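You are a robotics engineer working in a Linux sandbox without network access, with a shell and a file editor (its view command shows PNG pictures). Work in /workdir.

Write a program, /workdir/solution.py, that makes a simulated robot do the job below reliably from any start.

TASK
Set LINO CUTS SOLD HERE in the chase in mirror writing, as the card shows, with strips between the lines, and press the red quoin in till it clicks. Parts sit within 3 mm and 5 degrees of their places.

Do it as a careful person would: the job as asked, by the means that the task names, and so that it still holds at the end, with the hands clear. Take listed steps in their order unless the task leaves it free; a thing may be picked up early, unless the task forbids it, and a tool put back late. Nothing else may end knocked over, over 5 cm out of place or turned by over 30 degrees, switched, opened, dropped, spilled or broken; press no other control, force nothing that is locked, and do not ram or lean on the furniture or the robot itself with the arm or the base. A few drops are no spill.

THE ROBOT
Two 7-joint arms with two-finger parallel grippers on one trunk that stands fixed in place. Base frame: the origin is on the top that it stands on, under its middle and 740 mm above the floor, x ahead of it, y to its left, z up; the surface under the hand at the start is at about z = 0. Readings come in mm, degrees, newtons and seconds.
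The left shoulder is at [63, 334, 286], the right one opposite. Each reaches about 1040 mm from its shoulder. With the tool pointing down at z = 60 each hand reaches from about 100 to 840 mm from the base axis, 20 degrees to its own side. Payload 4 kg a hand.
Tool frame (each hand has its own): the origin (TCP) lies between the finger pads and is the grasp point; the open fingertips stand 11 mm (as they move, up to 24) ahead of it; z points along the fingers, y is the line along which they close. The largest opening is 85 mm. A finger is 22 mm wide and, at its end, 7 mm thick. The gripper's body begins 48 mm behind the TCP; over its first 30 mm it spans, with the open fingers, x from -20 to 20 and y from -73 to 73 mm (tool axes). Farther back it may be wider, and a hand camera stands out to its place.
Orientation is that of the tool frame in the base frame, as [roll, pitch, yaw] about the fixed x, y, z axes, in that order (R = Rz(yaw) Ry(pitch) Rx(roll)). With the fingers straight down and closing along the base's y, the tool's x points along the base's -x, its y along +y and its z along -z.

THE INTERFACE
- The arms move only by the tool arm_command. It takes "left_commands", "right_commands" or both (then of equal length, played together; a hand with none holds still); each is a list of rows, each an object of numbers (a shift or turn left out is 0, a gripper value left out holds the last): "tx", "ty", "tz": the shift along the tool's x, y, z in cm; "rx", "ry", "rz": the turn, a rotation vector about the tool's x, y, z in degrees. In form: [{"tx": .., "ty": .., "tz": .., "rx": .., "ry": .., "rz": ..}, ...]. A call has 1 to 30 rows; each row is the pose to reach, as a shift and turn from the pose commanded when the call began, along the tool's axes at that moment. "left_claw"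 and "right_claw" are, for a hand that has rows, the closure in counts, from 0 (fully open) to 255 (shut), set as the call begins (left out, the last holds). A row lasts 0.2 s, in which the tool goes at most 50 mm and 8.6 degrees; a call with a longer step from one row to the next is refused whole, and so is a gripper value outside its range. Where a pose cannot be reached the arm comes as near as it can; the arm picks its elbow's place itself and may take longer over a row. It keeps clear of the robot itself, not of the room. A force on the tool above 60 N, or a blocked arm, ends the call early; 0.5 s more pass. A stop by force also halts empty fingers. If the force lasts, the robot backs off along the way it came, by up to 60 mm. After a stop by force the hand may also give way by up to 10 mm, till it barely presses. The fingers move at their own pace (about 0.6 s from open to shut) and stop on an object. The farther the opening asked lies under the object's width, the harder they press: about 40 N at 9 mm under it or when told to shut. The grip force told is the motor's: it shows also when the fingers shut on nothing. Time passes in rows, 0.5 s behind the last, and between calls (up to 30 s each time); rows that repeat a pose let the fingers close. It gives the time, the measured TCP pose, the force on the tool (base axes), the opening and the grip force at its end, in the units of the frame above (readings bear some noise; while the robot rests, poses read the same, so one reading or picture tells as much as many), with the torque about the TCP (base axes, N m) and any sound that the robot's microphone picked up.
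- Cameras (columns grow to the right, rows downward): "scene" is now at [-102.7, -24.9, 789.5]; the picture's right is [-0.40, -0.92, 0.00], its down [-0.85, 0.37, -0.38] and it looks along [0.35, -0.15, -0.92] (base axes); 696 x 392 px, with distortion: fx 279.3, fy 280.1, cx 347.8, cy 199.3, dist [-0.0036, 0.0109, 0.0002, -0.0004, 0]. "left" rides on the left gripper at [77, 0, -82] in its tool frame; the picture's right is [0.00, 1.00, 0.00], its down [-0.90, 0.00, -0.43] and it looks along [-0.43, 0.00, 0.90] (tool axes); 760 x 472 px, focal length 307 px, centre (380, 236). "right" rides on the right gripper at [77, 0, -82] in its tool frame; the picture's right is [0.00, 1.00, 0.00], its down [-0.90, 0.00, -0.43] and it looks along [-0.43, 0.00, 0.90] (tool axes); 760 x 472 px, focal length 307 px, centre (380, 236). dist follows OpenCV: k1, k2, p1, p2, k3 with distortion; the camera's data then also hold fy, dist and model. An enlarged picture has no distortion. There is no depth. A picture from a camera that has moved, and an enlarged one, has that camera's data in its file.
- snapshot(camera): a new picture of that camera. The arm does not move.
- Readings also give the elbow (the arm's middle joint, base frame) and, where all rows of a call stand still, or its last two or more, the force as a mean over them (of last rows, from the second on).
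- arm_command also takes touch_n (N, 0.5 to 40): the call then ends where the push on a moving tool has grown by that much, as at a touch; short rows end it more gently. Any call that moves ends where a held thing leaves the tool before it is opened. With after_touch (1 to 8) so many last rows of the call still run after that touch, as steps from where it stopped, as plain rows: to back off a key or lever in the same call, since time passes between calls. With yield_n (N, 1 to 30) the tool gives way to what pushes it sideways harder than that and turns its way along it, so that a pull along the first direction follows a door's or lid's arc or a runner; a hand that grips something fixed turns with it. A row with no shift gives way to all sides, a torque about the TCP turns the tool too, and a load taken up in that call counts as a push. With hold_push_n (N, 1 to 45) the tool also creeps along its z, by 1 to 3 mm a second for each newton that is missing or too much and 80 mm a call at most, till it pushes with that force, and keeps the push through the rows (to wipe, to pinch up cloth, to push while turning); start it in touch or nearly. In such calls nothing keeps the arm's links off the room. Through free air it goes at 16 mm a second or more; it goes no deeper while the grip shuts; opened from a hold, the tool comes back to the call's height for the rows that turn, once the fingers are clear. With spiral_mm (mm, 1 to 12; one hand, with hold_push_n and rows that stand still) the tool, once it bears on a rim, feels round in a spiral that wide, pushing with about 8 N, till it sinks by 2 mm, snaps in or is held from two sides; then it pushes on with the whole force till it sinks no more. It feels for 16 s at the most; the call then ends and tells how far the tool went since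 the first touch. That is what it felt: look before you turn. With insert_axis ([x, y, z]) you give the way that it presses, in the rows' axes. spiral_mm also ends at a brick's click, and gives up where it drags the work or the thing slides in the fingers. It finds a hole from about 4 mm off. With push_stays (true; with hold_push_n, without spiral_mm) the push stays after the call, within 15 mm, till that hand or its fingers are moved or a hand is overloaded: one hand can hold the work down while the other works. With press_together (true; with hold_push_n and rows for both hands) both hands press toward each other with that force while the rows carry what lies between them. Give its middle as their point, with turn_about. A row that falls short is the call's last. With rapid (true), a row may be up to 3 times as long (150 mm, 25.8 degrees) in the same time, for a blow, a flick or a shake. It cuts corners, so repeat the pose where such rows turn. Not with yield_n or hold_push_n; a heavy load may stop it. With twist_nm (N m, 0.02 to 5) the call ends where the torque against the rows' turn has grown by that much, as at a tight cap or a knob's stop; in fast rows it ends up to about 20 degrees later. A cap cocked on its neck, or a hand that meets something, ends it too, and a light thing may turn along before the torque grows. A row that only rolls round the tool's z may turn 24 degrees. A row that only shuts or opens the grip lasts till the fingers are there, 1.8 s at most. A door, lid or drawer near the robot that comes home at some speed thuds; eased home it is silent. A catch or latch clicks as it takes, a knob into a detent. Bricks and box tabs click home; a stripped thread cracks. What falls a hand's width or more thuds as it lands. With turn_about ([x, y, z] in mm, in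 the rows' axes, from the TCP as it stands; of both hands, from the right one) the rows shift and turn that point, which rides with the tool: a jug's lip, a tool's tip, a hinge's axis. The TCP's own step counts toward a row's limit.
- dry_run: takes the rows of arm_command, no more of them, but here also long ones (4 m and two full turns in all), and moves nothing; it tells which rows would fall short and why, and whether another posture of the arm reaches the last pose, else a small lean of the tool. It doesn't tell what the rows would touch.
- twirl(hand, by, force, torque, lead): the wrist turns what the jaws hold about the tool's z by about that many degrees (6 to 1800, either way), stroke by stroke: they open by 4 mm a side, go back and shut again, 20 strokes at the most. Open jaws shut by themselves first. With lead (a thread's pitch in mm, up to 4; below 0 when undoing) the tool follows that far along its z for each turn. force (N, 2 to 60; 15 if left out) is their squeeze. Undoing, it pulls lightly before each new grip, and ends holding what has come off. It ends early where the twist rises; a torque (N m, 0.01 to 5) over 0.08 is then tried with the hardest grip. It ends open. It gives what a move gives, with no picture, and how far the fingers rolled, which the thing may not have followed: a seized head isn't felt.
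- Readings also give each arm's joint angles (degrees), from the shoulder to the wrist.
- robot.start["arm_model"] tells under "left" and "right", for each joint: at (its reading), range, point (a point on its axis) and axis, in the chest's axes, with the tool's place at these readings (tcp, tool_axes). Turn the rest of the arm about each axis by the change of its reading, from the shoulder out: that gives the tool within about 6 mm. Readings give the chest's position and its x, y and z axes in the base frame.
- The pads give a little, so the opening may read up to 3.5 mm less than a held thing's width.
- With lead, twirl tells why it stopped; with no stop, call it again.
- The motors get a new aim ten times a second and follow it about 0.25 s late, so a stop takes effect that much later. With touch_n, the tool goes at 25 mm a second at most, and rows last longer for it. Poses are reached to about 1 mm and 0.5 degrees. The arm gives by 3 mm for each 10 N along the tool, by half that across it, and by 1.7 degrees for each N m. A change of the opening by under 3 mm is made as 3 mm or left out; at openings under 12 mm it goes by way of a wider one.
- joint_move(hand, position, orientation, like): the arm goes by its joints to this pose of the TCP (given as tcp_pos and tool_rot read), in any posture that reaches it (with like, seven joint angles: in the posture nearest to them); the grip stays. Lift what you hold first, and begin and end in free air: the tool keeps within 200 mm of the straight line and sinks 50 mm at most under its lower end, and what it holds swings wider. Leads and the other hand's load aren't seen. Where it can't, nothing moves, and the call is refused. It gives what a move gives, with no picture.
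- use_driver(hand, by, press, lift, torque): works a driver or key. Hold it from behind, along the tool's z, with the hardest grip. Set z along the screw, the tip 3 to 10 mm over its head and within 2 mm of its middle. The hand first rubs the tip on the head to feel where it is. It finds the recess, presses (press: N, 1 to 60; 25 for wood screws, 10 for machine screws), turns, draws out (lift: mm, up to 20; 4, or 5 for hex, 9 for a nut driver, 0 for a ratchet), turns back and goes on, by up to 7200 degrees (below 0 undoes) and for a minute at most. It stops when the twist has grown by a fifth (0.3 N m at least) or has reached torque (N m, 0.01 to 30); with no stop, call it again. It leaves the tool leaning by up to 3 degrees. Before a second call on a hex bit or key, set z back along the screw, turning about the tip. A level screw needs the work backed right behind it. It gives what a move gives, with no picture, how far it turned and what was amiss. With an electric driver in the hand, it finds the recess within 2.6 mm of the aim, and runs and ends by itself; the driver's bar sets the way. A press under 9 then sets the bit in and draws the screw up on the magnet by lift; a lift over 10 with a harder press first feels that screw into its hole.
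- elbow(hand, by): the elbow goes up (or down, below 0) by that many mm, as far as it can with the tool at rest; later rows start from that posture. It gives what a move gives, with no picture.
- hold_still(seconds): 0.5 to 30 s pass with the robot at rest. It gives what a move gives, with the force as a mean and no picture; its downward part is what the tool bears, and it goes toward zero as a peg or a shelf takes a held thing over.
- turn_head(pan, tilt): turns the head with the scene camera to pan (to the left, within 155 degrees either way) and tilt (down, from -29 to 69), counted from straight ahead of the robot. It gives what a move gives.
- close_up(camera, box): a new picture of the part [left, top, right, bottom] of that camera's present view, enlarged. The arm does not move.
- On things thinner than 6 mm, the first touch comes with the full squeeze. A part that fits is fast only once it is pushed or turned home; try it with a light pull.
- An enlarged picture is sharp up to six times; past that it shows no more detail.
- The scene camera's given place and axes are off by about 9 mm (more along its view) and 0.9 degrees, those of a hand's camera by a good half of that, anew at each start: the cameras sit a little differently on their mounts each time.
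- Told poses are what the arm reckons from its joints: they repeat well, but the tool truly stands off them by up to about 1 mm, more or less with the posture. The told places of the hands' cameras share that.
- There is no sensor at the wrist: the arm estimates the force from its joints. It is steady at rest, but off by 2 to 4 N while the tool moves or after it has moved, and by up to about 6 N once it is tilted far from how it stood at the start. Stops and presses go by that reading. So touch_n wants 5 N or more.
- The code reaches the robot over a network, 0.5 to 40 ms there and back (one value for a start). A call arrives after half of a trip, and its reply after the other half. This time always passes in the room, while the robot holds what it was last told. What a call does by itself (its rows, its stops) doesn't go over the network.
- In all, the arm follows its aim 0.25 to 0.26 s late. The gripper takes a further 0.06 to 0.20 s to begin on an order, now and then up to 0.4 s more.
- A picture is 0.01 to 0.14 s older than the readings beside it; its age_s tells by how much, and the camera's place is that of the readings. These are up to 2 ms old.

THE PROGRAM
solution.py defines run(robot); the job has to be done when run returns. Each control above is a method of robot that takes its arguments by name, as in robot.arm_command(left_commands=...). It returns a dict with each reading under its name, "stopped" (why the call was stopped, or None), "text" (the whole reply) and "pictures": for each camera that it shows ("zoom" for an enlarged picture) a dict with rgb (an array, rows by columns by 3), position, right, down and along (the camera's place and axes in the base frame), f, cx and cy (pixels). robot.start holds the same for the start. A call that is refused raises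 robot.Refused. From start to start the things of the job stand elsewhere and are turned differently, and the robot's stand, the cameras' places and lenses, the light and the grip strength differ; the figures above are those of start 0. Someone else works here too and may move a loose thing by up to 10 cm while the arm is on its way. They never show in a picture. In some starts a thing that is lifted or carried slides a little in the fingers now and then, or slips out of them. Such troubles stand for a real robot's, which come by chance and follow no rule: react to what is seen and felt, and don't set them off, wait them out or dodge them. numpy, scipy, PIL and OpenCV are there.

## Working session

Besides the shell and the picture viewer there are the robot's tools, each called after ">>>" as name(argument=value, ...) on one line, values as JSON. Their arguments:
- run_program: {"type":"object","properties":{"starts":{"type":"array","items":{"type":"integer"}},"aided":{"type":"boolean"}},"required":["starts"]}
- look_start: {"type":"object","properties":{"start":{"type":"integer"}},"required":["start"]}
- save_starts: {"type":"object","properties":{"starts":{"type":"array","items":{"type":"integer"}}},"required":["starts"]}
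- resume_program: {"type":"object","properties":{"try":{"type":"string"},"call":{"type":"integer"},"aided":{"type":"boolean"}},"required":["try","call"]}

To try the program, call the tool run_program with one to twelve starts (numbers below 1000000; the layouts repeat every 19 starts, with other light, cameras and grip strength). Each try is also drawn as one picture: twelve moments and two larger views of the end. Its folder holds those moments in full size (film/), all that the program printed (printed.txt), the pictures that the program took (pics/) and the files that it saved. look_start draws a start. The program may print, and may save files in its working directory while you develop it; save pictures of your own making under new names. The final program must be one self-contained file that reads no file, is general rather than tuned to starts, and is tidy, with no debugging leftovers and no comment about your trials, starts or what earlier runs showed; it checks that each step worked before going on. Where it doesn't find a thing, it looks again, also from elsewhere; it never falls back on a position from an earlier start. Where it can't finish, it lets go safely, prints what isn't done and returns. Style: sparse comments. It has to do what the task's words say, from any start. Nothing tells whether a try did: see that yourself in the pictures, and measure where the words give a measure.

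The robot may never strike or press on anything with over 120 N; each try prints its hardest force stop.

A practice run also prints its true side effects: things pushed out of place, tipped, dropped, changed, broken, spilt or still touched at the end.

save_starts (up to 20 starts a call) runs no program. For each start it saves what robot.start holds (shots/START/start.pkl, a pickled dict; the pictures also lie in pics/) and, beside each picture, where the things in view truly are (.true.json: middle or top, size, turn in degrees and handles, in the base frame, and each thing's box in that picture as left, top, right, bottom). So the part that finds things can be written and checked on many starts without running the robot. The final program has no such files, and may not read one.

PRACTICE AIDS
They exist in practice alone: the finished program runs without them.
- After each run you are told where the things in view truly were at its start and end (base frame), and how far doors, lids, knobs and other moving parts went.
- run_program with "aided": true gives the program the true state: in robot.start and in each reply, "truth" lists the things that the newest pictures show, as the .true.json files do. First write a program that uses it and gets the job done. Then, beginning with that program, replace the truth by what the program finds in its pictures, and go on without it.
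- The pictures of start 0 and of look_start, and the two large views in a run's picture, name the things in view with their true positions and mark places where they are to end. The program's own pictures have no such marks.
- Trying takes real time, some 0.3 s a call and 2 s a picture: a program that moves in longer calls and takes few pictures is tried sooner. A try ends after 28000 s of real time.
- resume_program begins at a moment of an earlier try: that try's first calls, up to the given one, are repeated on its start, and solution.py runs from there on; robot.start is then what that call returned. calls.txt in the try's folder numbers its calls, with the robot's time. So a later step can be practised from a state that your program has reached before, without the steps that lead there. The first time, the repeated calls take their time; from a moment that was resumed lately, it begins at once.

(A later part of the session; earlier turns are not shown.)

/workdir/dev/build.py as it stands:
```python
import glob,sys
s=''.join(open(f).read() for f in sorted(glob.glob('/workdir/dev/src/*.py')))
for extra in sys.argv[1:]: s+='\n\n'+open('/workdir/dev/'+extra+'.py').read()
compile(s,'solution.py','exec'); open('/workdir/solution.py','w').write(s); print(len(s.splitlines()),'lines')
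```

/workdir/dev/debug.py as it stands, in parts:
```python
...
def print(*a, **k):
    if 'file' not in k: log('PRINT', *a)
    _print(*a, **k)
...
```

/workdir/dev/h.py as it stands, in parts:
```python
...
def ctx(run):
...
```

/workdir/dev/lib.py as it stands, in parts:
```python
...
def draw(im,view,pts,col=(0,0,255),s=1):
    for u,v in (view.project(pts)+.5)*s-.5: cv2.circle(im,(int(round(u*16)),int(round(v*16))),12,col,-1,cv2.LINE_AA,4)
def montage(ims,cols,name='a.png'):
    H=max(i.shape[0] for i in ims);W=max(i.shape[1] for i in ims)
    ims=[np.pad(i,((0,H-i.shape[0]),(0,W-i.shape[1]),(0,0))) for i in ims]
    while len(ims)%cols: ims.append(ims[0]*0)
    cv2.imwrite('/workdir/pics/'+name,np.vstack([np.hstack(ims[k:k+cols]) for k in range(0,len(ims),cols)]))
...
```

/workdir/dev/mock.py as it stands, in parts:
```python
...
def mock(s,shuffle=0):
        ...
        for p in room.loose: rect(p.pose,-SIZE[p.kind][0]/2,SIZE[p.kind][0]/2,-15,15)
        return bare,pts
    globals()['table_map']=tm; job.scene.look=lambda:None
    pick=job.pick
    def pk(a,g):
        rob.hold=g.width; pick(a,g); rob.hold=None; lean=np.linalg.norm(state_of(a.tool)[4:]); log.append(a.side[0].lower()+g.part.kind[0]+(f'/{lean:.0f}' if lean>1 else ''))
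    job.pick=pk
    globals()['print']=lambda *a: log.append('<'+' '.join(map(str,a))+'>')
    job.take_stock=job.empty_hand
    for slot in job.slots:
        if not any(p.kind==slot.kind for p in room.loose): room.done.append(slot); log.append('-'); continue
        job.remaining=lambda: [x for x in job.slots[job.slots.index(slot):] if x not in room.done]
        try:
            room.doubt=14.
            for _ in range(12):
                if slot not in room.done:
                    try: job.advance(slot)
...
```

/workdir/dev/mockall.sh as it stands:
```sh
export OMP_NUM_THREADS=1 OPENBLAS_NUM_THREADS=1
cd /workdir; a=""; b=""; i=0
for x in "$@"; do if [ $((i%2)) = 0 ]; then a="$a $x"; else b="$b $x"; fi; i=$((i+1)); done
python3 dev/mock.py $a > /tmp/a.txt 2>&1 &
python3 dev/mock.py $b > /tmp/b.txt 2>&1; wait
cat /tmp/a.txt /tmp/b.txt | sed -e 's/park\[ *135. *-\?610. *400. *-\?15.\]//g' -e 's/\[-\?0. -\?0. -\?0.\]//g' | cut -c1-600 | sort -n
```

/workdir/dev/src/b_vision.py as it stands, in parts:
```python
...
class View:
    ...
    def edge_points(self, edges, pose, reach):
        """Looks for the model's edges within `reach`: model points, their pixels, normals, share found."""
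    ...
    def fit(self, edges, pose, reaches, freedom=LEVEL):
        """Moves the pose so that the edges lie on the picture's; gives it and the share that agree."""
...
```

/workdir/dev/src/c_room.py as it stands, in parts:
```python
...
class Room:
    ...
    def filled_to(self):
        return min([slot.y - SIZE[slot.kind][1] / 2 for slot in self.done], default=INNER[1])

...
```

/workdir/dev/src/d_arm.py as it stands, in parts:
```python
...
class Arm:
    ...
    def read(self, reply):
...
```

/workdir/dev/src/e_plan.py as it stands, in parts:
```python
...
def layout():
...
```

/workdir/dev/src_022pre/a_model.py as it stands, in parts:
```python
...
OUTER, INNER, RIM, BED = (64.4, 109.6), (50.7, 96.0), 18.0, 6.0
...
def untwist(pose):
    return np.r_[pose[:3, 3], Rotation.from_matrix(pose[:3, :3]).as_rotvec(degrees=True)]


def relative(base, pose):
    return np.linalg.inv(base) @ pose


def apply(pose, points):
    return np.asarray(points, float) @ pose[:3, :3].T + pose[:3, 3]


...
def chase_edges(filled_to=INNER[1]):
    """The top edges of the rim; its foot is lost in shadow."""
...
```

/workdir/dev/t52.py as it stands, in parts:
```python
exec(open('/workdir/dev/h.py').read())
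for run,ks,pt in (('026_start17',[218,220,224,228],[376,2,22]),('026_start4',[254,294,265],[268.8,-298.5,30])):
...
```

```bash
cd /workdir; sed -i 's/^    job.take_stock=job.empty_hand/    job.take_stock=job.empty_hand; job.survey=lambda p: (setattr(p,"sure",True),log.append("survey"))/' dev/mock.py; time bash dev/mockall.sh 3 5 7 9 11 13 15 17 2>&1 | cut -c1-330; python3 dev/build.py debug drops
```

```text
3   park[164. 716. 380. -15.] park[ 164. -716.  380.   15.] cal5 cal5 - - rN rO/20 lO ls lC lU rT lS ls lS/20 lS rO/10 lO - rD ls lH/10 lH lE lR - rq survey lq/45 lq | rows 2969 calls 352 cpu 68
5   park[164. 716. 380. -15.] park[ 164. -716.  380.   15.] cal5 cal5 rL - rN rO rs rC/10 rC lU - lS ls lS rO lO rL/10 lL - rs ls rH/10 lH rE lE lR - rq lq | rows 3020 calls 345 cpu 56
7   park[164. 716. 380. -15.] park[ 164. -716.  380.   15.] cal5 cal5 rL rI lN lO rs lC rU/10 rU rT rS rs rS lO/30 rO lL rD/10 rD ls - rE - - lq/30 lq | rows 2947 calls 341 cpu 35
9 [ 30. -30.   0.] [-30.   0.   0.] park[784. 136. 470.  75.] park[ 164. -716.  380.   15.] cal5 rL rI/20 rI rN rO rs rC rC rU rT/20 rT rS rs rS/10 rS rO/60 rO rL rD rs - rE - - rq/22 rq | rows 2713 calls 331 cpu 28
11   park[164. 716. 380. -15.] park[ 164. -716.  380.   15.] cal5 cal5 rL rI rN rO rs rC rU lT/10 lT lS ls rS/10 lS rO/20 lO lL lD rs - rE - - lq/45 lq | rows 2697 calls 310 cpu 36
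13   park[333. 231. 400.  70.] park[ 164. -716.  380.   15.] cal5 cal5 rL rI lN rO rs lC/10 rC rU rT rS rs lS rO lL rD ls - rE lR - rq | rows 2456 calls 335 cpu 17
15   park[164. 716. 380. -15.] park[ 164. -716.  380.   15.] cal5 cal5 rL lI lN rO rs lC/10 lC lU lT rS rs rS lO/10 lO - lD ls lH rE/10 lE lR - lq/45 lq | rows 2785 calls 338 cpu 46
17 [  0. -30.   0.] [ 0. 30.  0.] park[937. 253. 470.  85.] park[ 164. -716.  380.   15.] cal5 rL rI/20 rI rN rO rs rC rU rT/40 rT rS rs rS rO rL/20 rL rD/10 rD rs rH rE rR - rL/30 rq/31 rq | rows 3069 calls 398 cpu 37
1995 lines
real	3m5.006s
user	5m12.826s
sys	0m2.466s
```

>>> run_program(starts=[4,17,20,7,1,6,9,10,11,12,18,0], aided=true)

```text
start 4: the program ran to its end; ended at 1723 s after 881 calls; force stops 0; side effects: none; picture: runs/027_start4/film.png
truly, at the start (base frame, mm): type chase middle [281.0, -199.0, 9.0], turned -84.0 degrees; letter l block middle [275.0, -497.0, 12.0], turned -170.0 degrees; letter i block middle [236.0, -311.0, 12.0], turned -159.0 degrees; letter n block middle [195.0, -55.0, 12.0], turned 144.0 degrees; letter o block middle [412.0, -449.0, 12.0], turned -82.0 degrees; spacing strip middle [376.0, -40.0, 6.0], turned -101.0 degrees; letter c block middle [97.0, -7.0, 12.0], turned 1.0 degrees; letter u block middle [285.0, -82.0, 12.0], turned -117.0 degrees; letter t block middle [425.0, -314.0, 12.0], turned 56.0 degrees; letter s block middle [272.0, 120.0, 12.0], turned 13.0 degrees; spacing strip middle [351.0, 142.0, 6.0], turned -76.0 degrees; letter s block middle [150.0, 171.0, 12.0], turned 81.0 degrees; letter o block middle [380.0, -525.0, 12.0], turned 176.0 degrees; letter l block middle [265.0, -574.0, 12.0], turned 140.0 degrees; letter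 d block middle [288.0, -341.0, 12.0], turned -129.0 degrees; spacing strip middle [344.0, -344.0, 6.0], turned -81.0 degrees
truly, at the end (base frame, mm): type chase middle [281.0, -199.0, 9.0], turned -84.0 degrees; letter l block middle [252.0, -190.0, 18.0], turned -84.0 degrees; letter i block middle [347.0, -211.0, 18.0], turned 96.0 degrees; letter n block middle [344.0, -187.0, 18.0], turned -84.0 degrees; letter o block middle [255.0, -216.0, 18.0], turned 96.0 degrees; spacing strip middle [322.0, -196.0, 12.0], turned 96.0 degrees; letter c block middle [303.0, -235.0, 18.0], turned -84.0 degrees; letter u block middle [300.0, -209.0, 18.0], turned -84.0 degrees; letter t block middle [298.0, -182.0, 18.0], turned -84.0 degrees; letter s block middle [295.0, -159.0, 18.0], turned 96.0 degrees; spacing strip middle [276.0, -200.0, 12.0], turned 96.0 degrees; letter s block middle [257.0, -241.0, 18.0], turned -84.0 degrees; letter o block middle [342.0, -158.0, 18.0], turned -84.0 degrees; letter l block middle [349.0, -231.0, 18.0], turned -84.0 degrees; letter d block middle [250.0, -165.0, 18.0], turned -84.0 degrees; spacing strip middle [231.0, -205.0, 12.0], turned 96.0 degrees
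Trying again: (injected) C dropped.
Trying again: (injected) U dropped.
Trying again: (injected) T dropped.
Trying again: (injected) R dropped.
Done: the lines are set and the quoin has clicked in.
calls 881, 1398 s

start 17: the program ran to its end; ended at 1659 s after 909 calls; force stops 0; side effects: none; picture: runs/027_start17/film.png
truly, at the start (base frame, mm): type chase middle [500.0, 16.0, 9.0], turned 0.0 degrees; letter l block middle [734.0, 116.0, 12.0], turned 24.0 degrees; letter i block middle [816.0, -104.0, 12.0], turned 167.0 degrees; letter n block middle [237.0, 188.0, 12.0], turned -61.0 degrees; letter o block middle [628.0, -135.0, 12.0], turned -157.0 degrees; spacing strip middle [363.0, 97.0, 6.0], turned 10.0 degrees; letter c block middle [322.0, -243.0, 12.0], turned 109.0 degrees; letter u block middle [156.0, -78.0, 12.0], turned -80.0 degrees; letter t block middle [933.0, -63.0, 12.0], turned 95.0 degrees; letter s block middle [252.0, 111.0, 12.0], turned 151.0 degrees; spacing strip middle [246.0, -26.0, 6.0], turned -69.0 degrees; letter s block middle [507.0, -205.0, 12.0], turned 21.0 degrees; letter o block middle [681.0, -36.0, 12.0], turned -80.0 degrees; letter l block middle [344.0, -161.0, 12.0], turned 46.0 degrees; letter d block middle [747.0, -63.0, 12.0], turned -102.0 degrees; spacing strip middle [630.0, 58.0, 6.0], turned -31.0 degrees
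truly, at the end (base frame, mm): type chase middle [500.0, 16.0, 9.0], turned 0.0 degrees; letter l block middle [489.0, -11.0, 18.0], turned 0.0 degrees; letter i block middle [519.0, 81.0, 18.0], turned 0.0 degrees; letter n block middle [494.0, 81.0, 18.0], turned 180.0 degrees; letter o block middle [464.0, 81.0, 18.0], turned 0.0 degrees; spacing strip middle [501.0, 58.0, 12.0], turned 0.0 degrees; letter c block middle [538.0, 35.0, 18.0], turned 0.0 degrees; letter u block middle [512.0, 35.0, 18.0], turned 0.0 degrees; letter t block middle [485.0, 35.0, 18.0], turned 0.0 degrees; letter s block middle [540.0, -11.0, 18.0], turned 0.0 degrees; spacing strip middle [500.0, 12.0, 12.0], turned 180.0 degrees; letter s block middle [461.0, 35.0, 18.0], turned 0.0 degrees; letter o block middle [515.0, -11.0, 18.0], turned 180.0 degrees; letter l block middle [539.0, 81.0, 18.0], turned 0.0 degrees; letter d block middle [463.0, -11.0, 18.0], turned 0.0 degrees; spacing strip middle [501.0, -34.0, 12.0], turned 180.0 degrees
Trying again: (injected) I dropped.
Trying again: (injected) O dropped.
Trying again: (injected) L dropped.
Trying again: (injected) strip dropped.
Done: the lines are set and the quoin has clicked in.
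calls 909, 1402 s

start 20: the program ran to its end; ended at 1800 s after 918 calls; force stops 0; side effects: none; picture: runs/027_start20/film.png
truly, at the start (base frame, mm): type chase middle [323.0, 96.0, 9.0], turned 91.0 degrees; letter l block middle [227.0, 324.0, 12.0], turned 35.0 degrees; letter i block middle [433.0, -51.0, 12.0], turned -5.0 degrees; letter n block middle [425.0, 336.0, 12.0], turned 13.0 degrees; letter o block middle [212.0, -244.0, 12.0], turned 71.0 degrees; spacing strip middle [347.0, 273.0, 6.0], turned -112.0 degrees; letter c block middle [65.0, 203.0, 12.0], turned 103.0 degrees; letter u block middle [425.0, 419.0, 12.0], turned 140.0 degrees; letter t block middle [160.0, 127.0, 12.0], turned -85.0 degrees; letter s block middle [148.0, 226.0, 12.0], turned 73.0 degrees; spacing strip middle [355.0, 432.0, 6.0], turned -75.0 degrees; letter s block middle [197.0, -3.0, 12.0], turned -165.0 degrees; letter o block middle [145.0, -20.0, 12.0], turned -158.0 degrees; letter l block middle [458.0, -120.0, 12.0], turned -24.0 degrees; letter d block middle [435.0, -210.0, 12.0], turned -37.0 degrees; spacing strip middle [335.0, -63.0, 6.0], turned -100.0 degrees
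truly, at the end (base frame, mm): type chase middle [323.0, 96.0, 9.0], turned 91.0 degrees; letter l block middle [258.0, 133.0, 18.0], turned 91.0 degrees; letter i block middle [258.0, 113.0, 18.0], turned -89.0 degrees; letter n block middle [258.0, 89.0, 18.0], turned -89.0 degrees; letter o block middle [259.0, 59.0, 18.0], turned 91.0 degrees; spacing strip middle [327.0, 96.0, 12.0], turned -89.0 degrees; letter c block middle [304.0, 133.0, 18.0], turned 91.0 degrees; letter u block middle [304.0, 107.0, 18.0], turned 91.0 degrees; letter t block middle [305.0, 80.0, 18.0], turned 91.0 degrees; letter s block middle [350.0, 135.0, 18.0], turned 91.0 degrees; spacing strip middle [373.0, 97.0, 12.0], turned -89.0 degrees; letter s block middle [305.0, 56.0, 18.0], turned -89.0 degrees; letter o block middle [350.0, 110.0, 18.0], turned -89.0 degrees; letter l block middle [351.0, 84.0, 18.0], turned 91.0 degrees; letter d block middle [351.0, 59.0, 18.0], turned 91.0 degrees; spacing strip middle [281.0, 95.0, 12.0], turned -89.0 degrees
Trying again: (injected) N dropped.
Trying again: (injected) O dropped.
Trying again: (injected) U dropped.
Trying again: (injected) E dropped.
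Done: the lines are set and the quoin has clicked in.
calls 918, 1474 s

start 7: the program ran to its end; ended at 1889 s after 983 calls; force stops 0; side effects: none; picture: runs/027_start7/film.png
truly, at the start (base frame, mm): type chase middle [253.0, 98.0, 9.0], turned -78.0 degrees; letter l block middle [238.0, -163.0, 12.0], turned -136.0 degrees; letter i block middle [424.0, -273.0, 12.0], turned 108.0 degrees; letter n block middle [324.0, 426.0, 12.0], turned 88.0 degrees; letter o block middle [180.0, -72.0, 12.0], turned -166.0 degrees; spacing strip middle [433.0, 179.0, 6.0], turned -99.0 degrees; letter c block middle [459.0, 272.0, 12.0], turned -162.0 degrees; letter u block middle [169.0, 296.0, 12.0], turned -116.0 degrees; letter t block middle [380.0, -166.0, 12.0], turned 132.0 degrees; letter s block middle [285.0, 247.0, 12.0], turned -130.0 degrees; spacing strip middle [382.0, 413.0, 6.0], turned -71.0 degrees; letter s block middle [225.0, 342.0, 12.0], turned -12.0 degrees; letter o block middle [53.0, -167.0, 12.0], turned 123.0 degrees; letter l block middle [351.0, 260.0, 12.0], turned -104.0 degrees; letter d block middle [116.0, -101.0, 12.0], turned -128.0 degrees; spacing strip middle [428.0, 0.0, 6.0], turned -92.0 degrees
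truly, at the end (base frame, mm): type chase middle [253.0, 98.0, 9.0], turned -78.0 degrees; letter l block middle [223.0, 104.0, 18.0], turned -78.0 degrees; letter i block middle [320.0, 94.0, 18.0], turned -78.0 degrees; letter n block middle [315.0, 117.0, 18.0], turned -78.0 degrees; letter o block middle [308.0, 147.0, 18.0], turned -78.0 degrees; spacing strip middle [293.0, 107.0, 12.0], turned 102.0 degrees; letter c block middle [279.0, 65.0, 18.0], turned -78.0 degrees; letter u block middle [273.0, 91.0, 18.0], turned -78.0 degrees; letter t block middle [268.0, 117.0, 18.0], turned -78.0 degrees; letter s block middle [263.0, 140.0, 18.0], turned 102.0 degrees; spacing strip middle [203.0, 87.0, 12.0], turned -78.0 degrees; letter s block middle [234.0, 54.0, 18.0], turned 102.0 degrees; letter o block middle [229.0, 78.0, 18.0], turned 102.0 degrees; letter l block middle [324.0, 74.0, 18.0], turned -78.0 degrees; letter d block middle [218.0, 128.0, 18.0], turned -78.0 degrees; spacing strip middle [248.0, 97.0, 12.0], turned 102.0 degrees
Trying again: the chase is not where it was.
Trying again: (injected) strip dropped.
Trying again: (injected) S dropped.
Trying again: (injected) strip dropped.
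Trying again: (injected) E dropped.
Done: the lines are set and the quoin has clicked in.
calls 983, 1612 s

start 1: the program ran to its end; ended at 1182 s after 674 calls; force stops 0; side effects: none; picture: runs/027_start1/film.png
truly, at the start (base frame, mm): type chase middle [323.0, 96.0, 9.0], turned 91.0 degrees; letter l block middle [227.0, 324.0, 12.0], turned 35.0 degrees; letter i block middle [433.0, -51.0, 12.0], turned -5.0 degrees; letter n block middle [425.0, 336.0, 12.0], turned 13.0 degrees; letter o block middle [212.0, -244.0, 12.0], turned 71.0 degrees; spacing strip middle [347.0, 273.0, 6.0], turned -112.0 degrees; letter c block middle [65.0, 203.0, 12.0], turned 103.0 degrees; letter u block middle [425.0, 419.0, 12.0], turned 140.0 degrees; letter t block middle [160.0, 127.0, 12.0], turned -85.0 degrees; letter s block middle [148.0, 226.0, 12.0], turned 73.0 degrees; spacing strip middle [355.0, 432.0, 6.0], turned -75.0 degrees; letter s block middle [197.0, -3.0, 12.0], turned -165.0 degrees; letter o block middle [145.0, -20.0, 12.0], turned -158.0 degrees; letter l block middle [458.0, -120.0, 12.0], turned -24.0 degrees; letter d block middle [435.0, -210.0, 12.0], turned -37.0 degrees; spacing strip middle [335.0, -63.0, 6.0], turned -100.0 degrees
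truly, at the end (base frame, mm): type chase middle [322.0, 96.0, 9.0], turned 91.0 degrees; letter l block middle [257.0, 133.0, 18.0], turned 91.0 degrees; letter i block middle [258.0, 113.0, 18.0], turned -89.0 degrees; letter n block middle [258.0, 89.0, 18.0], turned 91.0 degrees; letter o block middle [212.0, -244.0, 12.0], turned 71.0 degrees; spacing strip middle [347.0, 273.0, 6.0], turned -112.0 degrees; letter c block middle [65.0, 203.0, 12.0], turned 103.0 degrees; letter u block middle [425.0, 419.0, 12.0], turned 140.0 degrees; letter t block middle [160.0, 127.0, 12.0], turned -85.0 degrees; letter s block middle [148.0, 226.0, 12.0], turned 73.0 degrees; spacing strip middle [355.0, 432.0, 6.0], turned -75.0 degrees; letter s block middle [197.0, -3.0, 12.0], turned -165.0 degrees; letter o block middle [259.0, 59.0, 18.0], turned -89.0 degrees; letter l block middle [458.0, -120.0, 12.0], turned -24.0 degrees; letter d block middle [435.0, -210.0, 12.0], turned -37.0 degrees; spacing strip middle [335.0, -63.0, 6.0], turned -100.0 degrees
Trying again: (injected) I dropped.
Trying again: (injected) N dropped.
Trying again: the chase is not where it was.
Trying again: the chase is not where it was.
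Trying again: the chase is not where it was.
Trying again: the chase is not where it was.
Trying again: the chase is not where it was.
Trying again: the chase is not where it was.
Trying again: the chase is not where it was.
Trying again: the chase is not where it was.
Trying again: the chase is not where it was.
Trying again: the chase is not where it was.
Trying again: the chase is not where it was.
Trying again: the O met something on its way in.
Trying again: the chase is not where it was.
Trying again: the chase is not where it was.
Trying again: the chase is not where it was.
Not done: too many tries have failed. Not in place: O, strip, C, U, T, S, strip, S, O, L, D, strip, H, E, R, E, quoin.
calls 674, 1018 s

start 6: the program ran to its end; ended at 1627 s after 836 calls; force stops 0; side effects: none; picture: runs/027_start6/film.png
truly, at the start (base frame, mm): type chase middle [326.0, 126.0, 9.0], turned -80.0 degrees; letter l block middle [199.0, -295.0, 12.0], turned 135.0 degrees; letter i block middle [146.0, -92.0, 12.0], turned -107.0 degrees; letter n block middle [381.0, 481.0, 12.0], turned 161.0 degrees; letter o block middle [297.0, -207.0, 12.0], turned 112.0 degrees; spacing strip middle [392.0, 270.0, 6.0], turned -150.0 degrees; letter c block middle [277.0, 374.0, 12.0], turned -151.0 degrees; letter u block middle [424.0, 365.0, 12.0], turned 12.0 degrees; letter t block middle [134.0, -15.0, 12.0], turned -172.0 degrees; letter s block middle [496.0, 450.0, 12.0], turned 18.0 degrees; spacing strip middle [373.0, 379.0, 6.0], turned -81.0 degrees; letter s block middle [197.0, 299.0, 12.0], turned -95.0 degrees; letter o block middle [372.0, -298.0, 12.0], turned 4.0 degrees; letter l block middle [429.0, -142.0, 12.0],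 turned -169.0 degrees; letter d block middle [269.0, -136.0, 12.0], turned -37.0 degrees; spacing strip middle [284.0, -44.0, 6.0], turned -17.0 degrees
truly, at the end (base frame, mm): type chase middle [327.0, 126.0, 9.0], turned -80.0 degrees; letter l block middle [297.0, 132.0, 18.0], turned -80.0 degrees; letter i block middle [393.0, 118.0, 18.0], turned -80.0 degrees; letter n block middle [389.0, 142.0, 18.0], turned 100.0 degrees; letter o block middle [384.0, 172.0, 18.0], turned -80.0 degrees; spacing strip middle [322.0, 125.0, 12.0], turned 100.0 degrees; letter c block middle [351.0, 91.0, 18.0], turned -80.0 degrees; letter u block middle [347.0, 117.0, 18.0], turned -80.0 degrees; letter t block middle [342.0, 144.0, 18.0], turned -80.0 degrees; letter s block middle [338.0, 167.0, 18.0], turned -80.0 degrees; spacing strip middle [277.0, 117.0, 12.0], turned 100.0 degrees; letter s block middle [306.0, 82.0, 18.0], turned 100.0 degrees; letter o block middle [302.0, 107.0, 18.0], turned -80.0 degrees; letter l block middle [396.0, 99.0, 18.0], turned -80.0 degrees; letter d block middle [293.0, 158.0, 18.0], turned -80.0 degrees; spacing strip middle [367.0, 132.0, 12.0], turned 100.0 degrees
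Trying again: (injected) strip dropped.
Trying again: (injected) S dropped.
Trying again: (injected) D dropped.
Trying again: the H slipped out of the fingers.
Trying again: (injected) E dropped.
Done: the lines are set and the quoin has clicked in.
calls 836, 1362 s

start 9: the program ran to its end; ended at 1545 s after 889 calls; force stops 0; side effects: none; picture: runs/027_start9/film.png
truly, at the start (base frame, mm): type chase middle [496.0, 29.0, 9.0], turned 10.0 degrees; letter l block middle [569.0, -186.0, 12.0], turned 107.0 degrees; letter i block middle [715.0, 83.0, 12.0], turned -42.0 degrees; letter n block middle [326.0, -132.0, 12.0], turned -122.0 degrees; letter o block middle [917.0, 71.0, 12.0], turned -129.0 degrees; spacing strip middle [340.0, 65.0, 6.0], turned -7.0 degrees; letter c block middle [279.0, 228.0, 12.0], turned -105.0 degrees; letter u block middle [290.0, 134.0, 12.0], turned 136.0 degrees; letter t block middle [808.0, -107.0, 12.0], turned -39.0 degrees; letter s block middle [123.0, 48.0, 12.0], turned -132.0 degrees; spacing strip middle [162.0, 93.0, 6.0], turned 1.0 degrees; letter s block middle [298.0, -39.0, 12.0], turned 113.0 degrees; letter o block middle [660.0, 60.0, 12.0], turned -180.0 degrees; letter l block middle [640.0, -161.0, 12.0], turned 149.0 degrees; letter d block middle [728.0, -88.0, 12.0], turned 61.0 degrees; spacing strip middle [681.0, -11.0, 6.0], turned 34.0 degrees
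truly, at the end (base frame, mm): type chase middle [496.0, 29.0, 9.0], turned 10.0 degrees; letter l block middle [523.0, 99.0, 18.0], turned 10.0 degrees; letter i block middle [503.0, 95.0, 18.0], turned -170.0 degrees; letter n block middle [479.0, 91.0, 18.0], turned -170.0 degrees; letter o block middle [515.0, 4.0, 18.0], turned -170.0 degrees; spacing strip middle [489.0, 69.0, 12.0], turned -170.0 degrees; letter c block middle [530.0, 53.0, 18.0], turned 10.0 degrees; letter u block middle [504.0, 49.0, 18.0], turned 10.0 degrees; letter t block middle [478.0, 44.0, 18.0], turned 10.0 degrees; letter s block middle [540.0, 8.0, 18.0], turned -170.0 degrees; spacing strip middle [497.0, 24.0, 12.0], turned 10.0 degrees; letter s block middle [455.0, 40.0, 18.0], turned -170.0 degrees; letter o block middle [450.0, 86.0, 18.0], turned -170.0 degrees; letter l block middle [490.0, -1.0, 18.0], turned 10.0 degrees; letter d block middle [465.0, -5.0, 18.0], turned 10.0 degrees; spacing strip middle [505.0, -21.0, 12.0], turned 10.0 degrees
Trying again: (injected) L dropped.
Trying again: the U slipped out of the fingers.
Trying again: (injected) T dropped.
Trying again: (injected) strip dropped.
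Trying again: (injected) R dropped.
Done: the lines are set and the quoin has clicked in.
calls 889, 1262 s

start 10: the program ran to its end; ended at 1727 s after 881 calls; force stops 0; side effects: none; picture: runs/027_start10/film.png
truly, at the start (base frame, mm): type chase middle [325.0, 84.0, 9.0], turned -95.0 degrees; letter l block middle [395.0, -47.0, 12.0], turned 71.0 degrees; letter i block middle [417.0, -222.0, 12.0], turned 170.0 degrees; letter n block middle [594.0, 377.0, 12.0], turned -164.0 degrees; letter o block middle [88.0, -153.0, 12.0], turned -172.0 degrees; spacing strip middle [325.0, 223.0, 6.0], turned -44.0 degrees; letter c block middle [293.0, 440.0, 12.0], turned -94.0 degrees; letter u block middle [289.0, 345.0, 12.0], turned 116.0 degrees; letter t block middle [145.0, -213.0, 12.0], turned 97.0 degrees; letter s block middle [202.0, 366.0, 12.0], turned -1.0 degrees; spacing strip middle [421.0, 362.0, 6.0], turned -107.0 degrees; letter s block middle [374.0, 547.0, 12.0], turned 75.0 degrees; letter o block middle [296.0, -52.0, 12.0], turned 35.0 degrees; letter l block middle [101.0, 140.0, 12.0], turned 120.0 degrees; letter d block middle [365.0, -296.0, 12.0], turned 21.0 degrees; spacing strip middle [342.0, -107.0, 6.0], turned -178.0 degrees
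truly, at the end (base frame, mm): type chase middle [325.0, 84.0, 9.0], turned -95.0 degrees; letter l block middle [386.0, 41.0, 18.0], turned -95.0 degrees; letter i block middle [388.0, 61.0, 18.0], turned -95.0 degrees; letter n block middle [390.0, 85.0, 18.0], turned -95.0 degrees; letter o block middle [296.0, 72.0, 18.0], turned -95.0 degrees; spacing strip middle [320.0, 85.0, 12.0], turned 85.0 degrees; letter c block middle [340.0, 45.0, 18.0], turned -95.0 degrees; letter u block middle [342.0, 71.0, 18.0], turned -95.0 degrees; letter t block middle [344.0, 98.0, 18.0], turned -95.0 degrees; letter s block middle [294.0, 47.0, 18.0], turned -95.0 degrees; spacing strip middle [274.0, 88.0, 12.0], turned 85.0 degrees; letter s block middle [346.0, 121.0, 18.0], turned 85.0 degrees; letter o block middle [392.0, 115.0, 18.0], turned -95.0 degrees; letter l block middle [298.0, 98.0, 18.0], turned -95.0 degrees; letter d block middle [300.0, 123.0, 18.0], turned -95.0 degrees; spacing strip middle [366.0, 80.0, 12.0], turned 85.0 degrees
Trying again: (injected) N dropped.
Trying again: (injected) U dropped.
Trying again: (injected) L dropped.
Trying again: the fingers did not close squarely on the R.
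Trying again: (injected) R dropped.
Done: the lines are set and the quoin has clicked in.
calls 881, 1404 s

start 11: the program ran to its end; ended at 2143 s after 1138 calls; force stops 0; side effects: none; picture: runs/027_start11/film.png
truly, at the start (base frame, mm): type chase middle [316.0, -100.0, 9.0], turned -90.0 degrees; letter l block middle [155.0, 5.0, 12.0], turned -91.0 degrees; letter i block middle [305.0, -450.0, 12.0], turned 156.0 degrees; letter n block middle [445.0, 11.0, 12.0], turned 97.0 degrees; letter o block middle [353.0, -298.0, 12.0], turned 44.0 degrees; spacing strip middle [359.0, 52.0, 6.0], turned -55.0 degrees; letter c block middle [262.0, 93.0, 12.0], turned -98.0 degrees; letter u block middle [383.0, 146.0, 12.0], turned 178.0 degrees; letter t block middle [162.0, -270.0, 12.0], turned -123.0 degrees; letter s block middle [463.0, 166.0, 12.0], turned -89.0 degrees; spacing strip middle [276.0, 210.0, 6.0], turned -178.0 degrees; letter s block middle [139.0, 259.0, 12.0], turned -93.0 degrees; letter o block middle [213.0, -472.0, 12.0], turned -69.0 degrees; letter l block middle [434.0, -201.0, 12.0], turned -39.0 degrees; letter d block middle [201.0, -219.0, 12.0], turned -84.0 degrees; spacing strip middle [289.0, -249.0, 6.0], turned -92.0 degrees
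truly, at the end (base frame, mm): type chase middle [316.0, -100.0, 9.0], turned -90.0 degrees; letter l block middle [381.0, -139.0, 18.0], turned -90.0 degrees; letter i block middle [381.0, -119.0, 18.0], turned -90.0 degrees; letter n block middle [381.0, -95.0, 18.0], turned -90.0 degrees; letter o block middle [381.0, -64.0, 18.0], turned -90.0 degrees; spacing strip middle [312.0, -100.0, 12.0], turned -90.0 degrees; letter c block middle [335.0, -138.0, 18.0], turned -90.0 degrees; letter u block middle [335.0, -112.0, 18.0], turned -90.0 degrees; letter t block middle [335.0, -85.0, 18.0], turned -90.0 degrees; letter s block middle [335.0, -62.0, 18.0], turned 90.0 degrees; spacing strip middle [266.0, -101.0, 12.0], turned 90.0 degrees; letter s block middle [289.0, -140.0, 18.0], turned -90.0 degrees; letter o block middle [289.0, -115.0, 18.0], turned -90.0 degrees; letter l block middle [289.0, -89.0, 18.0], turned -90.0 degrees; letter d block middle [289.0, -64.0, 18.0], turned -90.0 degrees; spacing strip middle [358.0, -100.0, 12.0], turned -90.0 degrees
Trying again: (injected) L dropped.
Trying again: the I slipped out of the fingers.
Trying again: the fingers did not close squarely on the I.
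Trying again: the I slipped out of the fingers.
Trying again: (injected) O dropped.
Trying again: (injected) H dropped.
Trying again: (injected) E dropped.
Done: the lines are set and the quoin has clicked in.
calls 1138, 1734 s

start 12: the program ran to its end; ended at 2219 s after 1239 calls; force stops 0; side effects: none; picture: runs/027_start12/film.png
truly, at the start (base frame, mm): type chase middle [501.0, 19.0, 9.0], turned 0.0 degrees; letter l block middle [891.0, 101.0, 12.0], turned 2.0 degrees; letter i block middle [668.0, 120.0, 12.0], turned 86.0 degrees; letter n block middle [432.0, -225.0, 12.0], turned 87.0 degrees; letter o block middle [871.0, -107.0, 12.0], turned -73.0 degrees; spacing strip middle [349.0, 42.0, 6.0], turned -173.0 degrees; letter c block middle [182.0, -88.0, 12.0], turned -91.0 degrees; letter u block middle [245.0, 56.0, 12.0], turned 94.0 degrees; letter t block middle [730.0, -84.0, 12.0], turned 14.0 degrees; letter s block middle [455.0, -146.0, 12.0], turned -13.0 degrees; spacing strip middle [215.0, -25.0, 6.0], turned -33.0 degrees; letter s block middle [190.0, 56.0, 12.0], turned 135.0 degrees; letter o block middle [614.0, -127.0, 12.0], turned -174.0 degrees; letter l block middle [292.0, -16.0, 12.0], turned 164.0 degrees; letter d block middle [600.0, -43.0, 12.0], turned -100.0 degrees; spacing strip middle [664.0, 50.0, 6.0], turned 12.0 degrees
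truly, at the end (base frame, mm): type chase middle [501.0, 19.0, 9.0], turned 0.0 degrees; letter l block middle [489.0, -9.0, 18.0], turned 0.0 degrees; letter i block middle [519.0, 83.0, 18.0], turned 0.0 degrees; letter n block middle [495.0, 83.0, 18.0], turned 0.0 degrees; letter o block middle [515.0, -9.0, 18.0], turned -180.0 degrees; spacing strip middle [501.0, 60.0, 12.0], turned -180.0 degrees; letter c block middle [539.0, 37.0, 18.0], turned 0.0 degrees; letter u block middle [512.0, 37.0, 18.0], turned 0.0 degrees; letter t block middle [486.0, 37.0, 18.0], turned 0.0 degrees; letter s block middle [540.0, -9.0, 18.0], turned 0.0 degrees; spacing strip middle [501.0, 14.0, 12.0], turned -180.0 degrees; letter s block middle [462.0, 37.0, 18.0], turned -180.0 degrees; letter o block middle [465.0, 83.0, 18.0], turned -180.0 degrees; letter l block middle [539.0, 83.0, 18.0], turned 0.0 degrees; letter d block middle [464.0, -9.0, 18.0], turned 0.0 degrees; spacing strip middle [501.0, -32.0, 12.0], turned 0.0 degrees
Trying again: the chase is not where it was.
Trying again: (injected) T dropped.
Trying again: the T slipped out of the fingers.
Trying again: the T slipped out of the fingers.
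Trying again: (injected) S dropped.
Trying again: the S slipped out of the fingers.
Trying again: (injected) D dropped.
Trying again: (injected) E dropped.
Done: the lines are set and the quoin has clicked in.
calls 1239, 1791 s

start 18: the program ran to its end; ended at 1979 s after 1181 calls; force stops 0; side effects: none; picture: runs/027_start18/film.png
truly, at the start (base frame, mm): type chase middle [300.0, -41.0, 9.0], turned -54.0 degrees; letter l block middle [304.0, -367.0, 12.0], turned 47.0 degrees; letter i block middle [508.0, -237.0, 12.0], turned 117.0 degrees; letter n block middle [108.0, -170.0, 12.0], turned -142.0 degrees; letter o block middle [392.0, -455.0, 12.0], turned 97.0 degrees; spacing strip middle [223.0, 96.0, 6.0], turned -45.0 degrees; letter c block middle [80.0, -44.0, 12.0], turned -56.0 degrees; letter u block middle [180.0, 51.0, 12.0], turned -132.0 degrees; letter t block middle [483.0, -78.0, 12.0], turned 82.0 degrees; letter s block middle [107.0, 91.0, 12.0], turned -49.0 degrees; spacing strip middle [179.0, 214.0, 6.0], turned -134.0 degrees; letter s block middle [14.0, 113.0, 12.0], turned -101.0 degrees; letter o block middle [607.0, -175.0, 12.0], turned 57.0 degrees; letter l block middle [342.0, -234.0, 12.0], turned -28.0 degrees; letter d block middle [354.0, -298.0, 12.0], turned 136.0 degrees; spacing strip middle [464.0, -156.0, 6.0], turned -39.0 degrees
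truly, at the end (base frame, mm): type chase middle [300.0, -41.0, 9.0], turned -54.0 degrees; letter l block middle [271.0, -48.0, 18.0], turned -54.0 degrees; letter i block middle [363.0, -18.0, 18.0], turned -54.0 degrees; letter n block middle [349.0, 2.0, 18.0], turned 126.0 degrees; letter o block middle [286.0, -69.0, 18.0], turned -54.0 degrees; spacing strip middle [296.0, -43.0, 12.0], turned 126.0 degrees; letter c block middle [337.0, -61.0, 18.0], turned -54.0 degrees; letter u block middle [322.0, -39.0, 18.0], turned -54.0 degrees; letter t block middle [306.0, -18.0, 18.0], turned -54.0 degrees; letter s block middle [293.0, 1.0, 18.0], turned -54.0 degrees; spacing strip middle [259.0, -71.0, 12.0], turned 126.0 degrees; letter s block middle [301.0, -89.0, 18.0], turned 126.0 degrees; letter o block middle [331.0, 26.0, 18.0], turned -54.0 degrees; letter l block middle [375.0, -34.0, 18.0], turned -54.0 degrees; letter d block middle [256.0, -27.0, 18.0], turned -54.0 degrees; spacing strip middle [334.0, -17.0, 12.0], turned 126.0 degrees
Trying again: (injected) L dropped.
Trying again: (injected) I dropped.
Trying again: (injected) S dropped.
Trying again: the D slipped out of the fingers.
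Trying again: (injected) E dropped.
Trying again: the quoin slipped out of the fingers.
Done: the lines are set and the quoin has clicked in.
calls 1181, 1657 s

start 0: the program ran to its end; ended at 1634 s after 833 calls; force stops 0; side effects: none; picture: runs/027_start0/film.png
truly, at the start (base frame, mm): type chase middle [247.0, -77.0, 9.0], turned -95.0 degrees; letter l block middle [176.0, -346.0, 12.0], turned -63.0 degrees; letter i block middle [137.0, -196.0, 12.0], turned 11.0 degrees; letter n block middle [124.0, 182.0, 12.0], turned -32.0 degrees; letter o block middle [290.0, -315.0, 12.0], turned -100.0 degrees; spacing strip middle [322.0, 67.0, 6.0], turned 34.0 degrees; letter c block middle [187.0, 132.0, 12.0], turned -141.0 degrees; letter u block middle [247.0, 195.0, 12.0], turned 163.0 degrees; letter t block middle [353.0, -313.0, 12.0], turned -9.0 degrees; letter s block middle [300.0, 253.0, 12.0], turned -160.0 degrees; spacing strip middle [381.0, 151.0, 6.0], turned -170.0 degrees; letter s block middle [178.0, 75.0, 12.0], turned -136.0 degrees; letter o block middle [488.0, -319.0, 12.0], turned 8.0 degrees; letter l block middle [243.0, -437.0, 12.0], turned 101.0 degrees; letter d block middle [314.0, -370.0, 12.0], turned -176.0 degrees; spacing strip middle [391.0, -228.0, 6.0], turned -62.0 degrees
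truly, at the end (base frame, mm): type chase middle [247.0, -77.0, 9.0], turned -95.0 degrees; letter l block middle [308.0, -121.0, 18.0], turned -95.0 degrees; letter i block middle [309.0, -101.0, 18.0], turned -95.0 degrees; letter n block middle [311.0, -77.0, 18.0], turned 85.0 degrees; letter o block middle [314.0, -47.0, 18.0], turned 85.0 degrees; spacing strip middle [242.0, -76.0, 12.0], turned -95.0 degrees; letter c block middle [262.0, -116.0, 18.0], turned -95.0 degrees; letter u block middle [264.0, -90.0, 18.0], turned -95.0 degrees; letter t block middle [266.0, -63.0, 18.0], turned -95.0 degrees; letter s block middle [216.0, -114.0, 18.0], turned 85.0 degrees; spacing strip middle [196.0, -73.0, 12.0], turned 85.0 degrees; letter s block middle [268.0, -40.0, 18.0], turned 85.0 degrees; letter o block middle [218.0, -89.0, 18.0], turned -95.0 degrees; letter l block middle [220.0, -63.0, 18.0], turned -95.0 degrees; letter d block middle [222.0, -38.0, 18.0], turned -95.0 degrees; spacing strip middle [288.0, -81.0, 12.0], turned -95.0 degrees
Trying again: (injected) U dropped.
Trying again: (injected) strip dropped.
Trying again: (injected) E dropped.
Trying again: (injected) quoin dropped.
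Not done: no hand can get at the quoin. Not in place: quoin.
calls 833, 1482 s
```

```bash
cd /workdir; cp -r dev/src dev/src_027; grep -nE "fit see_chase|PRINT|place |take_stock ->|calibrate_hand ->" runs/027_start1/log.txt | cut -c1-170 | head -70; echo; for d in runs/027_*; do echo $d $(grep -c "fit see_chase" $d/log.txt) $(grep "fit see_chase (1.2" $d/log.txt | awk '{print $NF}' | sort -n | head -8) '|' $(grep "fit see_chase (2" $d/log.txt | awk '{print $NF}' | sort -n | head -8); done
```

```text
20:[27 79s] calibrate_hand -> [ 0.1   4.57 -4.7   0.03  0.12 -0.55] [339.6  95.9  -0.   91.8] True
34:[44 100s] calibrate_hand -> [-3.29 -2.44  4.36  0.21 -0.03  0.02] [339.   96.2   0.   91.2] True
56:[67 160s] place L
73:[83 179s] place I
82:[90 191s] PRINT Trying again: (injected) I dropped.
99:[101 207s] take_stock -> done 1
138:[136 297s] place I
196:[188 399s] place N
203:[193 404s] PRINT Trying again: (injected) N dropped.
221:[204 417s] take_stock -> done 2
265:[244 524s] place N
276:[256 537s]   fit see_chase (1.2,) [ 0.  0.  0. -0.  0.  0.] 0.56
284:[261 542s] place O
293:[271 554s]   fit see_chase (1.2,) [ 0. -0. -0.  0. -0. -0.] 0.25
294:[271 554s] PRINT Trying again: the chase is not where it was.
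313:[282 570s] take_stock -> done 3
320:[287 574s] place O
329:[297 585s]   fit see_chase (1.2,) [ 0. -0. -0.  0. -0. -0.] 0.23
330:[297 585s] PRINT Trying again: the chase is not where it was.
349:[308 601s] take_stock -> done 3
357:[314 606s] place O
366:[324 617s]   fit see_chase (1.2,) [ 0. -0. -0.  0. -0. -0.] 0.36
367:[324 617s] PRINT Trying again: the chase is not where it was.
386:[335 631s] take_stock -> done 3
393:[340 636s] place O
402:[350 646s]   fit see_chase (1.2,) [ 0. -0. -0.  0. -0. -0.] 0.32
403:[350 646s] PRINT Trying again: the chase is not where it was.
422:[361 660s] take_stock -> done 3
430:[367 665s] place O
439:[377 674s]   fit see_chase (1.2,) [-0. -0. -0.  0. -0. -0.] 0.34
440:[377 674s] PRINT Trying again: the chase is not where it was.
459:[388 687s] take_stock -> done 3
467:[394 691s] place O
476:[404 701s]   fit see_chase (1.2,) [-0. -0. -0.  0. -0. -0.] 0.36
477:[404 701s] PRINT Trying again: the chase is not where it was.
496:[415 714s] take_stock -> done 3
504:[421 719s] place O
513:[431 728s]   fit see_chase (1.2,) [ 0.  0.  0. -0. -0. -0.] 0.0
514:[431 728s] PRINT Trying again: the chase is not where it was.
533:[442 743s] take_stock -> done 3
541:[448 751s] place O
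550:[458 761s]   fit see_chase (1.2,) [-0.  0.  0. -0.  0. -0.] 0.0
551:[458 761s] PRINT Trying again: the chase is not where it was.
570:[469 775s] take_stock -> done 3
578:[475 781s] place O
587:[485 791s]   fit see_chase (1.2,) [ 0.  0.  0.  0. -0.  0.] 0.0
588:[485 791s] PRINT Trying again: the chase is not where it was.
607:[496 809s] take_stock -> done 3
615:[502 814s] place O
624:[512 823s]   fit see_chase (1.2,) [ 0. -0. -0.  0. -0. -0.] 0.25
625:[512 823s] PRINT Trying again: the chase is not where it was.
644:[523 841s] take_stock -> done 3
652:[529 847s] place O
661:[539 857s]   fit see_chase (1.2,) [ 0. -0. -0.  0. -0. -0.] 0.32
662:[539 857s] PRINT Trying again: the chase is not where it was.
681:[550 872s] take_stock -> done 3
689:[556 878s] place O
697:[564 885s] PRINT Trying again: the O met something on its way in.
730:[590 922s] take_stock -> done 3
739:[597 930s] place O
748:[607 940s]   fit see_chase (1.2,) [-0. -0. -0.  0.  0. -0.] 0.45
749:[607 940s] PRINT Trying again: the chase is not where it was.
769:[619 954s] take_stock -> done 3
776:[624 959s] place O
785:[634 968s]   fit see_chase (1.2,) [ 0. -0. -0. -0.  0. -0.] 0.32
786:[634 968s] PRINT Trying again: the chase is not where it was.
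805:[645 984s] take_stock -> done 3
813:[651 990s] place O
822:[661 999s]   fit see_chase (1.2,) [ 0. -0. -0.  0. -0. -0.] 0.27
823:[661 999s] PRINT Trying again: the chase is not where it was.

runs/027_start0 0 |
runs/027_start1 15 0.0 0.0 0.0 0.23 0.25 0.25 0.27 0.32 |
runs/027_start10 0 |
runs/027_start11 0 |
runs/027_start12 1 0.38 |
runs/027_start17 1 0.65 |
runs/027_start18 1 0.63 |
runs/027_start20 0 |
runs/027_start4 1 | 0.56
runs/027_start6 0 |
runs/027_start7 1 0.34 |
runs/027_start9 1 | 0.65
```

```bash
cd /workdir; cat > dev/t53.py <<'EOF'
exec(open('/workdir/dev/h.py').read())
ims=[]
for run,k,n in (('027_start1',271,3),('027_start1',431,3),('027_start12',None,None),('027_start7',None,None)):
    C=ctx(run); L=C['L']
    if k is None:
        i=next(i for i,l in enumerate(L) if 'fit see_chase (1.2' in l); k=int(L[i][1:].split()[0])
        n=int(next(l for l in L[i:] if 'take_stock ->' in l).split()[-1]); print([l for l in L[:i] if 'place ' in l][-1])
    RM=C['room']; RM.done=layout()[:n]; v,t=C['view'](k)
    edges=chase_edges(RM.filled_to()); rough,_=v.fit(edges,RM.chase,(6,3)); ch,share=v.fit(edges,rough,(2,1.2),(5,5,.3,.3,.3,3))
    e=edges[edges[:,3]!=0]; _,ends=v.fit(e,ch,(1.2,),np.zeros(6)); model,pix,across,vis=v.edge_points(e,ch,1.2)
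    print(run,k,n,share,ends,untwist(relative(RM.chase,ch)),len(model),vis.sum(),len(vis))
    im=np.clip(v.rgb,0,255).astype(np.uint8)[:,:,::-1].copy(); im[v.clear<.5]//=2
    draw(im,v,apply(ch,np.c_[edges[:,:2],np.full(len(edges),RIM)]))
    for p in pix: cv2.circle(im,tuple(np.round(p).astype(int)),2,(255,0,0),-1)
    ims.append(im)
montage(ims,2)
EOF
python3 dev/t53.py
```

```text
027_start1 271 3 0.9656652360515021 0.24774774774774772 [ 0.9  -0.13 -0.11 -0.16  0.12  0.01] 16 16 111
027_start1 431 3 0.9650655021834061 0.0 [ 0.84  0.7   0.25 -0.13  0.31 -0.04] 14 14 111
[139 245s] place O
027_start12 149 3 0.9887005649717514 0.38288288288288286 [ 0.65 -0.34  0.12 -0.01 -0.04 -0.09] 18 20 111
[189 356s] place O
027_start7 201 3 1.0 0.3378378378378378 [ 0.45 -0.19  0.13  0.13 -0.07  0.05] 15 15 111
```

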